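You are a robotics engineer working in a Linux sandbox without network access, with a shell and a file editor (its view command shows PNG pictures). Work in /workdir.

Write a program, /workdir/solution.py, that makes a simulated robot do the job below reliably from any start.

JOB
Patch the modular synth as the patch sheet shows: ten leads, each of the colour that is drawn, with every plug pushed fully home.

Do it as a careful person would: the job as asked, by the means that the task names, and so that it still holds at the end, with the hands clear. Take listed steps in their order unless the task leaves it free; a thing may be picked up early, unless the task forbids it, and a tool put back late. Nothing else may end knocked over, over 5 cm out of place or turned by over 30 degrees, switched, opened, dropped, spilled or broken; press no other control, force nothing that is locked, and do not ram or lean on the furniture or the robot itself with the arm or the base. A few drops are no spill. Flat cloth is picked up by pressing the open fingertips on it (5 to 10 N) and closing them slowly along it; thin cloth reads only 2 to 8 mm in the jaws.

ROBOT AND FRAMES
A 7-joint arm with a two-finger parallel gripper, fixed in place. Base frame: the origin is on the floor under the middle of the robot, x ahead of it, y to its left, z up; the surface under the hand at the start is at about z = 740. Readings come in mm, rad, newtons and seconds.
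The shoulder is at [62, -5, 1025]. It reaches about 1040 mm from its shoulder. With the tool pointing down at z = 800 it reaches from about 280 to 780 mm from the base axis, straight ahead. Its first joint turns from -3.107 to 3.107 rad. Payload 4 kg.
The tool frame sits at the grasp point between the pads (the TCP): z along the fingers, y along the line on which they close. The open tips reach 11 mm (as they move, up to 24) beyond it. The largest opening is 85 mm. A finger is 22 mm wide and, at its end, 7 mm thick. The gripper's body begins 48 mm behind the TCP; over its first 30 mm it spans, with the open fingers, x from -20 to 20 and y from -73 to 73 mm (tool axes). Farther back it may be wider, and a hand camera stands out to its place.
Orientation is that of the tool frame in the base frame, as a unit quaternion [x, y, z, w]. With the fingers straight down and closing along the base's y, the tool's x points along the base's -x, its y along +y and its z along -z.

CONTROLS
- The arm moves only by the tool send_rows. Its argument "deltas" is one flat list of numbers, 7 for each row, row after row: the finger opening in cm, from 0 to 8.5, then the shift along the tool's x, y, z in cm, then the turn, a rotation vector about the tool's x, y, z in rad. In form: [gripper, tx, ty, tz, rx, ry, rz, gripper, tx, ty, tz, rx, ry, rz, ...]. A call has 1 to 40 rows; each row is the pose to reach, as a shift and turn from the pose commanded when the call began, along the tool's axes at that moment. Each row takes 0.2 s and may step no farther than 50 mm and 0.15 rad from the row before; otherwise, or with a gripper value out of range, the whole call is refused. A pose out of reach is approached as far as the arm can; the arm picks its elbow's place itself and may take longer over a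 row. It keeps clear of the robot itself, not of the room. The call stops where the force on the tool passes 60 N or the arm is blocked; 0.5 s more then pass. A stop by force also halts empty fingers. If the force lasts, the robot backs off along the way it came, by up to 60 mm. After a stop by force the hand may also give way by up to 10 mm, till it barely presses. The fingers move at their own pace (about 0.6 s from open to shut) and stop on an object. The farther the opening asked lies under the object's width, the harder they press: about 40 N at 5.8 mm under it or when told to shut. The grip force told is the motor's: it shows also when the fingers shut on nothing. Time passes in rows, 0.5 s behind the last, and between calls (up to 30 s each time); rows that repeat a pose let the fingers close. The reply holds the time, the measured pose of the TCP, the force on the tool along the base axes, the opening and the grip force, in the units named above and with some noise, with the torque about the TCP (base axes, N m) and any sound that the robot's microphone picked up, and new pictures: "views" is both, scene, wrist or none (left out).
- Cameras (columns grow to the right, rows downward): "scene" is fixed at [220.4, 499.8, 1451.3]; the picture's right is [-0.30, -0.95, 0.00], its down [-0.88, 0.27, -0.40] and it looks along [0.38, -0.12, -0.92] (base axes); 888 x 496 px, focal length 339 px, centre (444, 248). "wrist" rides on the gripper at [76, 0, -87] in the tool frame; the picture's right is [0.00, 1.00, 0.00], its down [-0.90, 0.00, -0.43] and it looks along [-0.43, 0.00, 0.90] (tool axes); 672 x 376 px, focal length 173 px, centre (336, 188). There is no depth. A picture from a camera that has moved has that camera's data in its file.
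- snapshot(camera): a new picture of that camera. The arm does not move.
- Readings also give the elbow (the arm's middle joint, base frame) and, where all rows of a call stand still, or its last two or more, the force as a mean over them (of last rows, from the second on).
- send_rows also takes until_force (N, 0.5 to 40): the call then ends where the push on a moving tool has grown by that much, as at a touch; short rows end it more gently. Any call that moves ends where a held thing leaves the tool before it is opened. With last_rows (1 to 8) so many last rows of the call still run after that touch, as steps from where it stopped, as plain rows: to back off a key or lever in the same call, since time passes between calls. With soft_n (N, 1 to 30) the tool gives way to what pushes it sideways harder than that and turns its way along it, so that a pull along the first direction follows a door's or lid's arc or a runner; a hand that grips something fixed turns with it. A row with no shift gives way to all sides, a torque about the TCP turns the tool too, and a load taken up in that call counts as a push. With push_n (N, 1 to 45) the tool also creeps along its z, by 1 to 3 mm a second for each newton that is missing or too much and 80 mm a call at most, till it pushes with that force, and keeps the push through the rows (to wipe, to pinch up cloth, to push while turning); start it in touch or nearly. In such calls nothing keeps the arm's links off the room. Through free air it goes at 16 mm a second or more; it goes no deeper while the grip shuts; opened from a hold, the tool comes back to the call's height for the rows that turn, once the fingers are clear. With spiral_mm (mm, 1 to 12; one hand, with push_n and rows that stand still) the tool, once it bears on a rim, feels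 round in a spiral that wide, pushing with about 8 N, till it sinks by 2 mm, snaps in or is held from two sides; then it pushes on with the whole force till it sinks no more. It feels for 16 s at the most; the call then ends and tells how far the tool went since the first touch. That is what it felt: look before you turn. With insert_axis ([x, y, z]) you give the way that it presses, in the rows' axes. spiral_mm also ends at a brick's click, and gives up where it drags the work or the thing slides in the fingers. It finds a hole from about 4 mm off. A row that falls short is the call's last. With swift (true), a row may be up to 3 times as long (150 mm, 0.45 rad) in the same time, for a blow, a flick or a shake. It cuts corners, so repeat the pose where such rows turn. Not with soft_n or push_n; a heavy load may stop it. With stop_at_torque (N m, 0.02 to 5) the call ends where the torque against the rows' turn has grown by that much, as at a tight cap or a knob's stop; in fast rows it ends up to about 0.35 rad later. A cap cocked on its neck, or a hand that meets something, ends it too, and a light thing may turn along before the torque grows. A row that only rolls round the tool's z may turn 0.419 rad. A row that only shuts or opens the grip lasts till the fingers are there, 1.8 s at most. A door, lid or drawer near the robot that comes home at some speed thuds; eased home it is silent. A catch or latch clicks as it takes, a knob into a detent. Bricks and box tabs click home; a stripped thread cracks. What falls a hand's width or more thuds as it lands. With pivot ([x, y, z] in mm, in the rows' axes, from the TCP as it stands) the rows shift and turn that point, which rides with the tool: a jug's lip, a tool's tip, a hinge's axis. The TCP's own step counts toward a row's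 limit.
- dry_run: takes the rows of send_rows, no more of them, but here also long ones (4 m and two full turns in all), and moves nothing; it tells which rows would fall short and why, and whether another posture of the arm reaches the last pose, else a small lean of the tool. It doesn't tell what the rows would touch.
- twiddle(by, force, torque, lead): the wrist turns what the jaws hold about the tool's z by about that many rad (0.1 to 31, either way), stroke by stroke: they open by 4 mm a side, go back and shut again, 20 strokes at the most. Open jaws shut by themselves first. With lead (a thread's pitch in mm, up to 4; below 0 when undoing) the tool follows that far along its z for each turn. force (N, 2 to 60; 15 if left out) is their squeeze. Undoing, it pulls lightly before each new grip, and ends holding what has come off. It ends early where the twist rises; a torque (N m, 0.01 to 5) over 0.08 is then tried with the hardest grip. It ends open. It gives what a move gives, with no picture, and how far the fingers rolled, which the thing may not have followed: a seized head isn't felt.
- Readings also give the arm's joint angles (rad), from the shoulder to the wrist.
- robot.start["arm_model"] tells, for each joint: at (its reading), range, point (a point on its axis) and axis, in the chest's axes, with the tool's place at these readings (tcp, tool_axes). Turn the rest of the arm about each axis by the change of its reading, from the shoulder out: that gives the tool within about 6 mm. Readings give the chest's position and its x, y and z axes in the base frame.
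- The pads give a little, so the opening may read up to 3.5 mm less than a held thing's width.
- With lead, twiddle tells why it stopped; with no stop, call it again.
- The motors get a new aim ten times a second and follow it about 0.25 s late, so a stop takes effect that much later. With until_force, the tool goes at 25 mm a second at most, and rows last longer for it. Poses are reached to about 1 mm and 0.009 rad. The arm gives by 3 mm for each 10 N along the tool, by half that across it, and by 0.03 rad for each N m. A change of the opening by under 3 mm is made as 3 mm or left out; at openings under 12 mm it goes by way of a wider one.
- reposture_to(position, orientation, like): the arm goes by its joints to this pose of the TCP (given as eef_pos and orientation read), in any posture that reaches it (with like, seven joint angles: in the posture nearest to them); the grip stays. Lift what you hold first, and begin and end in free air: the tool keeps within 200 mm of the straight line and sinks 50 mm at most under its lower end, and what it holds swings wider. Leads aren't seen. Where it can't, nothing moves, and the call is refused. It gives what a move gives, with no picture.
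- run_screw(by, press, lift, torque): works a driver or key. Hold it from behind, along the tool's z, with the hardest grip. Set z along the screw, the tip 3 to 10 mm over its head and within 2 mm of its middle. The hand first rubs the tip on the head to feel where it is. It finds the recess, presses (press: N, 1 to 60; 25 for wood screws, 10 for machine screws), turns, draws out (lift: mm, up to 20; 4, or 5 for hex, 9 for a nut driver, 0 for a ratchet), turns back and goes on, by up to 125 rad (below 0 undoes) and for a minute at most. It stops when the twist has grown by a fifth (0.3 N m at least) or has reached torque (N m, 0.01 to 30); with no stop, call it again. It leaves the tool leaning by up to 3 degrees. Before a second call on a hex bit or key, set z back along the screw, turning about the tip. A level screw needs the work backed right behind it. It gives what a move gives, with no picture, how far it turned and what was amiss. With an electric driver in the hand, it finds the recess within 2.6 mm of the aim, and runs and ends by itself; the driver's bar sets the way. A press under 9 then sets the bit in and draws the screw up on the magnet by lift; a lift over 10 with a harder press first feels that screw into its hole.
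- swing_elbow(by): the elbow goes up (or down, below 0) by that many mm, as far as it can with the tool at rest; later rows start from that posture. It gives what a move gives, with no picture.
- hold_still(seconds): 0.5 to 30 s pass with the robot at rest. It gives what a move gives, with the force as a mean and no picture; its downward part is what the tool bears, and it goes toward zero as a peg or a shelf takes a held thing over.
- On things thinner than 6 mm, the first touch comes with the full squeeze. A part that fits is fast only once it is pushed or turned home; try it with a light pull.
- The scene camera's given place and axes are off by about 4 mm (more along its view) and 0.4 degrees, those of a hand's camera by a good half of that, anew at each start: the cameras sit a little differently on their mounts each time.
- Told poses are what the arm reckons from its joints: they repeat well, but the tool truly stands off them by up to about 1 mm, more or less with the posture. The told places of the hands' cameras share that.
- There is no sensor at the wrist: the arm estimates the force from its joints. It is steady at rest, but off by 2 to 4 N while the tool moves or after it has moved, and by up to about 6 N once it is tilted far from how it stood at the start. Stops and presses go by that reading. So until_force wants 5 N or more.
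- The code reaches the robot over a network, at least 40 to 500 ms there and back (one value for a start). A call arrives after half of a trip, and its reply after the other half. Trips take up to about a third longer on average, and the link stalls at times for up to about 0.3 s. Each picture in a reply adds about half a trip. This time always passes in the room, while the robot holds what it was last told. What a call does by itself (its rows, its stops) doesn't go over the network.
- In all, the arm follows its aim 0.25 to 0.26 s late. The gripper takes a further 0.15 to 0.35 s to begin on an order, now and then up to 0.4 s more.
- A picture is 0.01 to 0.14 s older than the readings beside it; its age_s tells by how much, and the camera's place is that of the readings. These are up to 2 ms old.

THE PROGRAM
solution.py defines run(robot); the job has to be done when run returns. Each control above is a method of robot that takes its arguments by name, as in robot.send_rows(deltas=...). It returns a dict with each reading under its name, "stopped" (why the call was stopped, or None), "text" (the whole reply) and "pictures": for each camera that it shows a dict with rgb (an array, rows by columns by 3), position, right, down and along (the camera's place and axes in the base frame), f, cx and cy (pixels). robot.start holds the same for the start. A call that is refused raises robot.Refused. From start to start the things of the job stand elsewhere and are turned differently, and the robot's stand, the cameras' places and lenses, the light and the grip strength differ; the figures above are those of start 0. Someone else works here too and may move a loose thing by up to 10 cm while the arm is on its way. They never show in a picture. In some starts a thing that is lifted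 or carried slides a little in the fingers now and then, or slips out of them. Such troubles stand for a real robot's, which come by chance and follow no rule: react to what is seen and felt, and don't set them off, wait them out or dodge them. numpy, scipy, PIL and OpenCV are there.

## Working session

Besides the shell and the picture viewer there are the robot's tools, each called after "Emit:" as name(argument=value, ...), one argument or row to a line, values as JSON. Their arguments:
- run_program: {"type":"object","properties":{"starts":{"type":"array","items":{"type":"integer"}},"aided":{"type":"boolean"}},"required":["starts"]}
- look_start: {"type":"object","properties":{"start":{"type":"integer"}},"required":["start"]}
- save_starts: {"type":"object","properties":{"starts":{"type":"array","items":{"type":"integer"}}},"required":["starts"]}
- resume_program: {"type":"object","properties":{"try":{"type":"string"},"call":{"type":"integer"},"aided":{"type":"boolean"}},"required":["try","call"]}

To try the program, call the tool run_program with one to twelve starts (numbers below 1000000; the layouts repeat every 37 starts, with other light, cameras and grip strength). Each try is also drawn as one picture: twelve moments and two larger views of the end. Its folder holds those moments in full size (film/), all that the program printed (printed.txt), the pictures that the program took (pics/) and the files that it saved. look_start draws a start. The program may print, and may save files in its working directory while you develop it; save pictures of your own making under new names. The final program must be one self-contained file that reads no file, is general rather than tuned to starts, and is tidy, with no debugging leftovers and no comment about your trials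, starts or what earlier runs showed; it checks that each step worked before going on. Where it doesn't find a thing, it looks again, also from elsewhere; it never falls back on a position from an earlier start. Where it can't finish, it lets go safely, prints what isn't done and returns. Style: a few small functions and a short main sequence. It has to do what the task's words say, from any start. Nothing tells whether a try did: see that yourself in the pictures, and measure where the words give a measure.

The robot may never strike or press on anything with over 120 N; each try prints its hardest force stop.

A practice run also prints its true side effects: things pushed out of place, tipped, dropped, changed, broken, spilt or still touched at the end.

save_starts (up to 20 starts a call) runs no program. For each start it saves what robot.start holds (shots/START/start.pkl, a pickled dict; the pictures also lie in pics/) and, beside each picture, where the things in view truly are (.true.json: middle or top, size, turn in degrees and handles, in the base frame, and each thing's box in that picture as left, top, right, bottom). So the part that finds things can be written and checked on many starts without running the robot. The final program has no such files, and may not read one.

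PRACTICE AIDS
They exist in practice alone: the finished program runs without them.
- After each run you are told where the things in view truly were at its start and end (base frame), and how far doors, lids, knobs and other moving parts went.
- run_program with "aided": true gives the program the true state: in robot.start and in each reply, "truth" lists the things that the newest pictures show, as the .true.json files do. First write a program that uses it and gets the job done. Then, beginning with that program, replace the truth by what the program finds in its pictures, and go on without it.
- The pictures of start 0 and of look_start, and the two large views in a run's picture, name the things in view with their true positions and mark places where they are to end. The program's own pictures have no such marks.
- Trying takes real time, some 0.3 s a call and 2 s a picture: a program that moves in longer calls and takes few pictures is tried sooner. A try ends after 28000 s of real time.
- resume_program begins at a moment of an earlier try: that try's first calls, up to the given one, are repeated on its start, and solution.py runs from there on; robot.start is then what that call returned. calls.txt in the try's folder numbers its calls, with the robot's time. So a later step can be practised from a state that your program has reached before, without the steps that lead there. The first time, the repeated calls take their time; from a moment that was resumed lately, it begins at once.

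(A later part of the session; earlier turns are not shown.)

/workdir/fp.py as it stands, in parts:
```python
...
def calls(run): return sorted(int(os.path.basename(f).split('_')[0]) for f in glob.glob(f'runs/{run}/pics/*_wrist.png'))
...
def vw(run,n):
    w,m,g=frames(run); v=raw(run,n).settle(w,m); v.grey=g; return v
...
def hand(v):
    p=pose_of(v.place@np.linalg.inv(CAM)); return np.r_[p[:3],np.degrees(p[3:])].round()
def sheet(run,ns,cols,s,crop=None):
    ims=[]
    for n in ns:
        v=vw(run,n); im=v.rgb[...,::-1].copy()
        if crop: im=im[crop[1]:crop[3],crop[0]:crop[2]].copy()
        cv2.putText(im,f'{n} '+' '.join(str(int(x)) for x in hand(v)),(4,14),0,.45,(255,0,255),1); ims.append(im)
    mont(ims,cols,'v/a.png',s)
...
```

View /workdir/v/ends41.png

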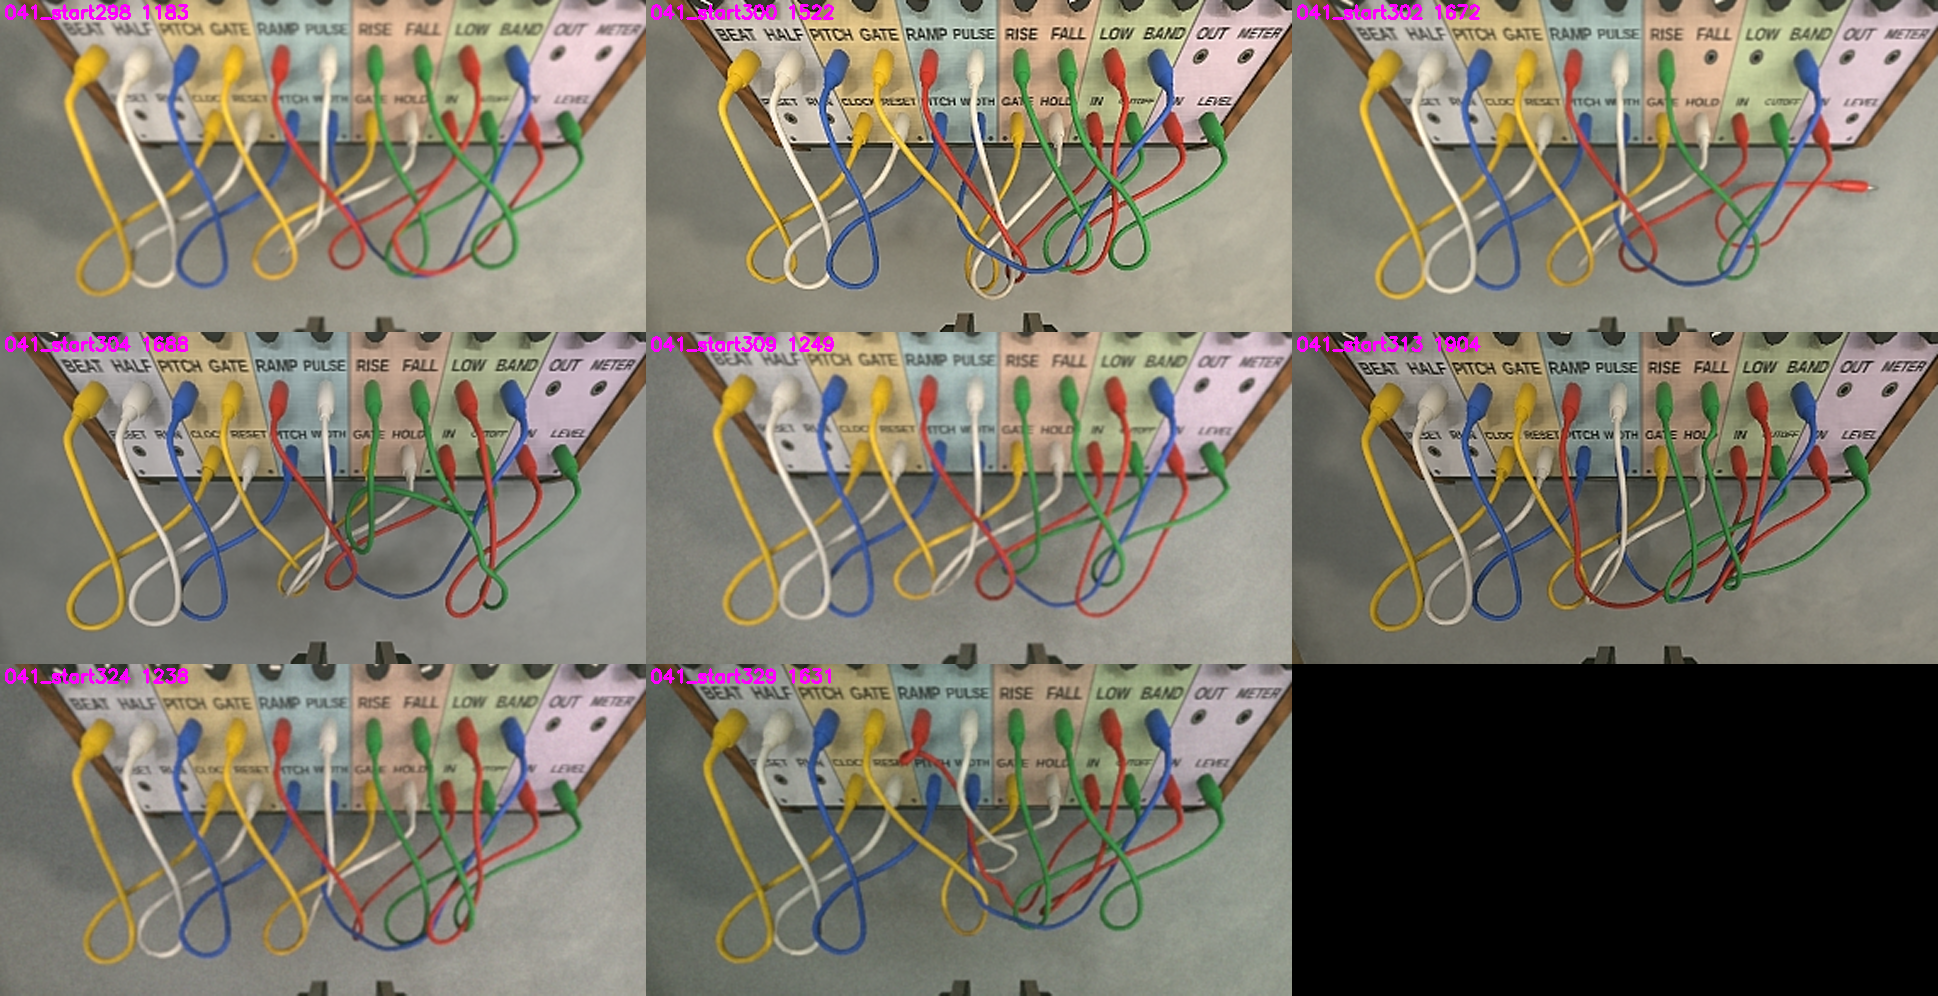

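View /workdir/runs/041_start316/film.png

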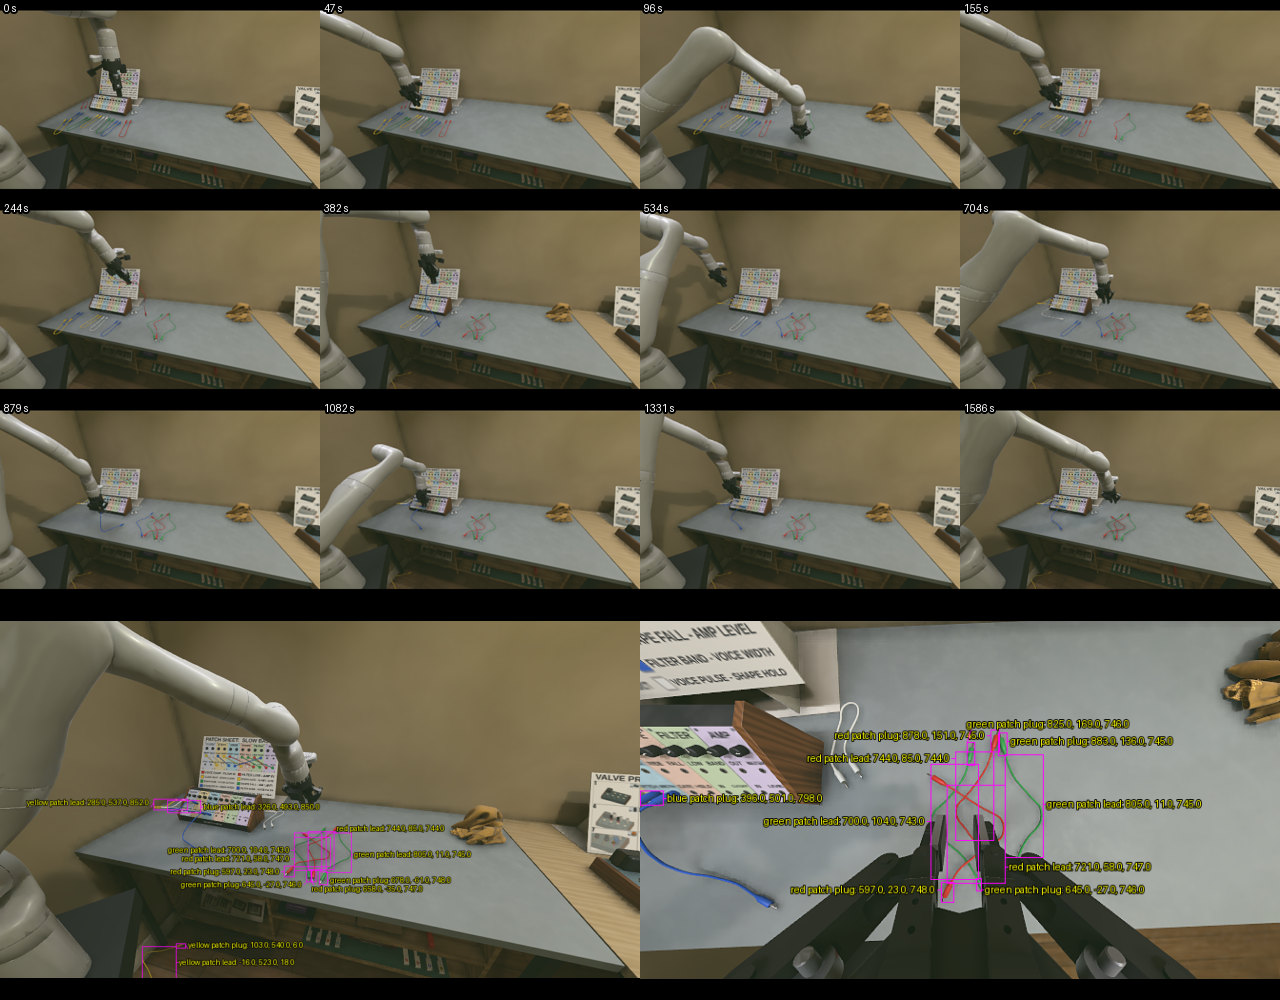

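```bash
cd /workdir; awk '$2>330 && $2<545 {print $1}' runs/041_start316/calls.txt | sed -n '1p;$p'; timeout 60 python3 fp.py 041_start316 170 330 | tr '\n' '|'; timeout 60 python3 - <<'E'
from fp import *
r='041_start316'
ns=[n for n in calls(r) if 170<=n<=330 and (abs(hand(vw(r,n))[2]-215)>6 or hand(vw(r,n))[1]>230)]
sheet(r,ns[:20],4,0.72)
E
```

```text
195
307
fit [-0.9  -0.48 -0.77  0.    0.39  0.61 -0.58 -0.   -0.    0.  ] 113 0.08|186 . 188 . 191 . 193 . 195 . 197 . 199 [-186.  259.   94.   32.    0.  -14.]|202 [-167.  230.   87.   32.   23.  -14.]|214 . 216 . 218 . 221 . 223 . 225 . 227 . 230 . 232 . 234 . 237 . 239 . 241 . 245 [-108.  238.   95.    4.   -0.   10.]|247 [-104.  204.   88.    4.   23.   10.]|249 [-109.  257.   93.    4.  -13.   10.]|266 . 268 . 270 . 272 . 274 . 277 . 282 [-122.   57.   85.  -19.   -0.   37.]|284 [-112.   85.   80.  -19.  -23.   37.]|292 [-127.   59.   81.  -20.    0.   41.]|305 . 307 . 309 . 311 . 313 . 315 . 319 [-110.   57.   88.  -64.    0.   34.]|321 [-138.   43.   81.  -64.   23.   34.]|324 [-95.  65.  86. -63. -13.  34.]|
```

View /workdir/v/a.png

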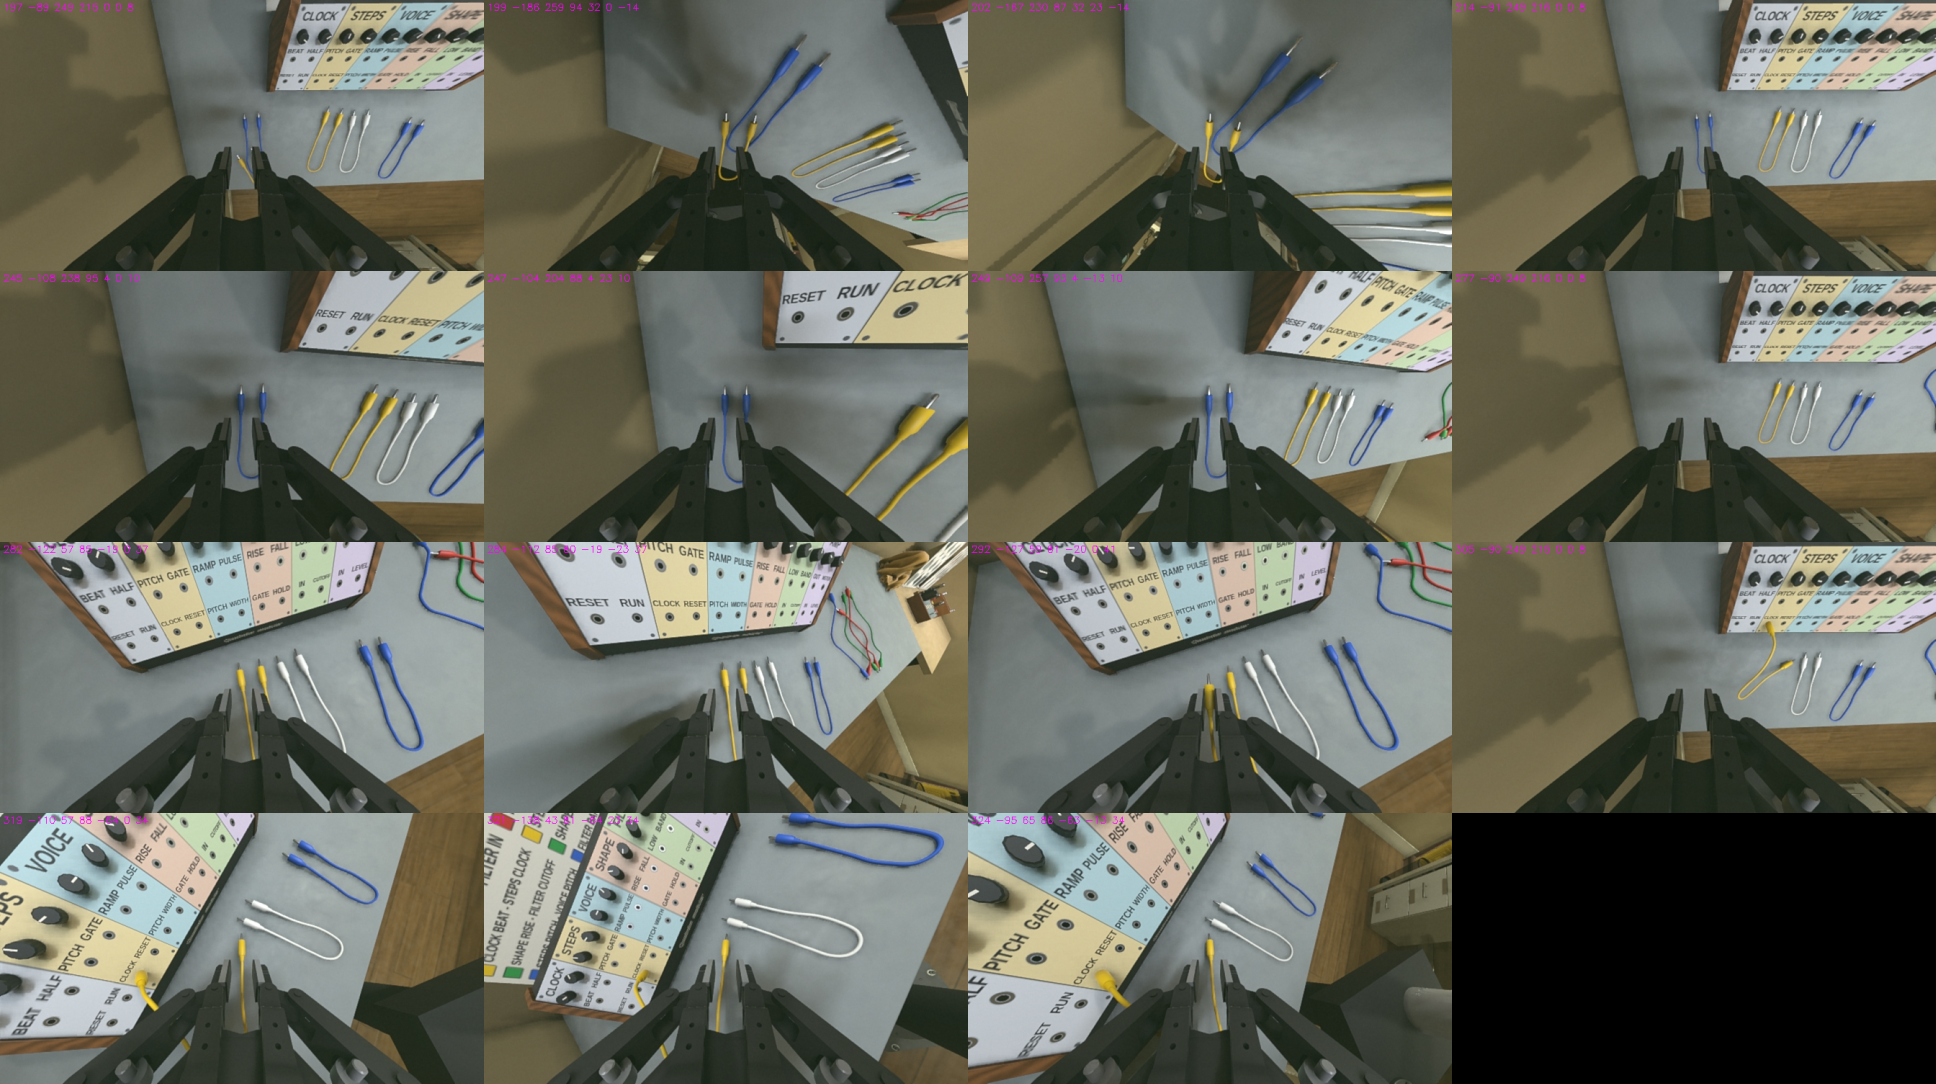

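```bash
cd /workdir; grep -n "def plan_laying" -A48 solution.py; grep -n "def fit_for_jack" -A10 solution.py
```

```text
971:def plan_laying(arm, views, tether, twins=(), bounds=(np.inf, np.inf)):
972-    """The way to a free spot at which the held plug can be laid down and then taken at a slant, even if its cord turns it back.
973-
974-    The twins are the directions in which other plugs lie close by; it is not laid over them, nor far past the bounds (x, y).
975-    """
976-    here, (ahead, left, _), options = apply(arm.hand, arm.held[0]), arm.hand[:3, :3] @ arm.held[1], []
977-    footprint = np.mgrid[-24:25:4, -16:17:4, 0:1].reshape(3, -1).T
978-    for x, y, yaw in itertools.product(range(-190, -60, 20), here[1] + np.arange(-200, 141, 20), deg(np.arange(-120, 106, 15))):
979-        spot = np.array([x, y, PLUG_RADIUS, yaw, 0])
980-        laid = lay_pose(arm, arm.held, spot)
981-        ends = [shifted(laid, 14 * UP), laid, hover(laid)]
982-        cost = np.linalg.norm(spot[:2] - here[:2]) / 80 + abs(laid[3] - arm.pose[3])
983-        cost += sum(max((spot[:2] - here[:2]) @ twin, 0) for twin in twins) / 12 + np.maximum(spot[:2] - bounds, 0).sum() / 15
984-        if tether is not None:
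985-            away = spot[:3] - tether[:3]
986-            span = np.linalg.norm(away)
987-            cost += abs(wrap(yaw - np.arctan2(away[1], away[0]))) + abs(min(tether[3], RESTING_SPAN) - span) / 20 + 99 * (span > tether[3])
988-        if cost < 12 and abs(laid[3] - arm.bearing(spot)) < deg(135) and is_free(arm, ends):
989-            cost += retaking(arm, spot, (0, np.clip(0.35 * wrap(np.arctan2(left, ahead) - yaw), -0.5, 0.5))) + brushing(arm, ends) / 4
990-            options.append((cost + 8 * clutter(views, apply(upright(x, y, 3, yaw), footprint)).mean(), spot, ends))
991-    plan = best_option(arm, options, heights=(50, 90, 130, 180), tether=tether)
992-    if not plan:
993-        raise Trouble("no place to lay the plug down")
994-    return plan[1][:-1]
995-
996-
997-def plan_ferry(arm, held, lane, overhang):
998-    """The way that lifts a lead clear of the table and lays it out along a lane, or None."""
999-    def aloft(x, y, reach):
1000-        place = np.array([x, y, 365.0])
1001-        tilt = np.arcsin(np.clip((np.linalg.norm((place - arm.shoulder)[:2]) - reach) / WRIST, 0, 0.8))
1002-        return np.r_[place, arm.bearing(place), 0, tilt]
1003-
1004-    backwards = held[1][0] < 0
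1005-    for far, raised, turn in itertools.product((80, 50, 20, -10), (0, 0.3, 0.6), (0.8, 0.6, -0.8)):
1006-        spot = np.array([far - (260 - overhang if backwards else overhang), lane, PLUG_RADIUS, np.pi * backwards, 0])
1007-        spot[3] += arm.bearing(spot) + turn
1008-        laid, paths = lay_pose(arm, held, spot, raised), []
1009-        if backwards or retaking(arm, spot, (-0.15, 0.15)) < 6:
1010-            for reach in (370, 440, 510):
1011-                across = [aloft(x, y, reach) for x, y in zip((-130, -130, -130, -165), np.linspace(arm.pose[1], lane, 4))]
1012-                way = across[:4 - backwards] + [aloft(far, lane, reach)] * int(backwards) + [shifted(laid, 20 * UP), laid, hover(laid)]
1013-                paths += [way, [np.r_[arm.pose[:2], 280, arm.pose[3:]], *way]]
1014-        path = first_in_reach(arm, rank(arm, paths))
1015-        if path:
1016-            return path[:-1]
1017-
1018-
1019-def plan_carry(arm, held, jack, tether):
1125:def fit_for_jack(arm):
1126-    """Whether the plug is held by its body and at a slant, with its front standing out of the fingers."""
1127-    middle, axis = arm.held
1128-    return arm.width >= 10 and axis[0] > 0 and axis[2] > np.sin(deg(LEAST_SLANT)) and middle[2] < 30 and ((11, 0, 24) - middle) @ axis < HALF_BODY + 1
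1129-
1130-
1131-def close_on(arm, plug):
1132-    """Shuts the fingers on a plug and notes its middle and axis in the tool frame."""
1133-    arm.grip(0)
1134-    if arm.reply["stopped"] or not 1.2 < arm.width < 12.2:
1135-        raise Trouble(f"the fingers closed to {arm.width} mm, not on one plug")
```

```bash
cd /workdir; cmp solution.py runs/041_start298/solution.py && cmp solution.py final_v13.py && echo same as run; grep -cE "#DEV|open\(|truth" solution.py
```

```text
same as run
2
```

```bash
cd /workdir; grep -nE "#DEV|open\(|truth" solution.py
```

```text
1429:    def lies_open(self, jack):
1517:                if jack in self.filled and self.mates[jack] in self.missing()[1:] and not self.lies_open(jack):
```

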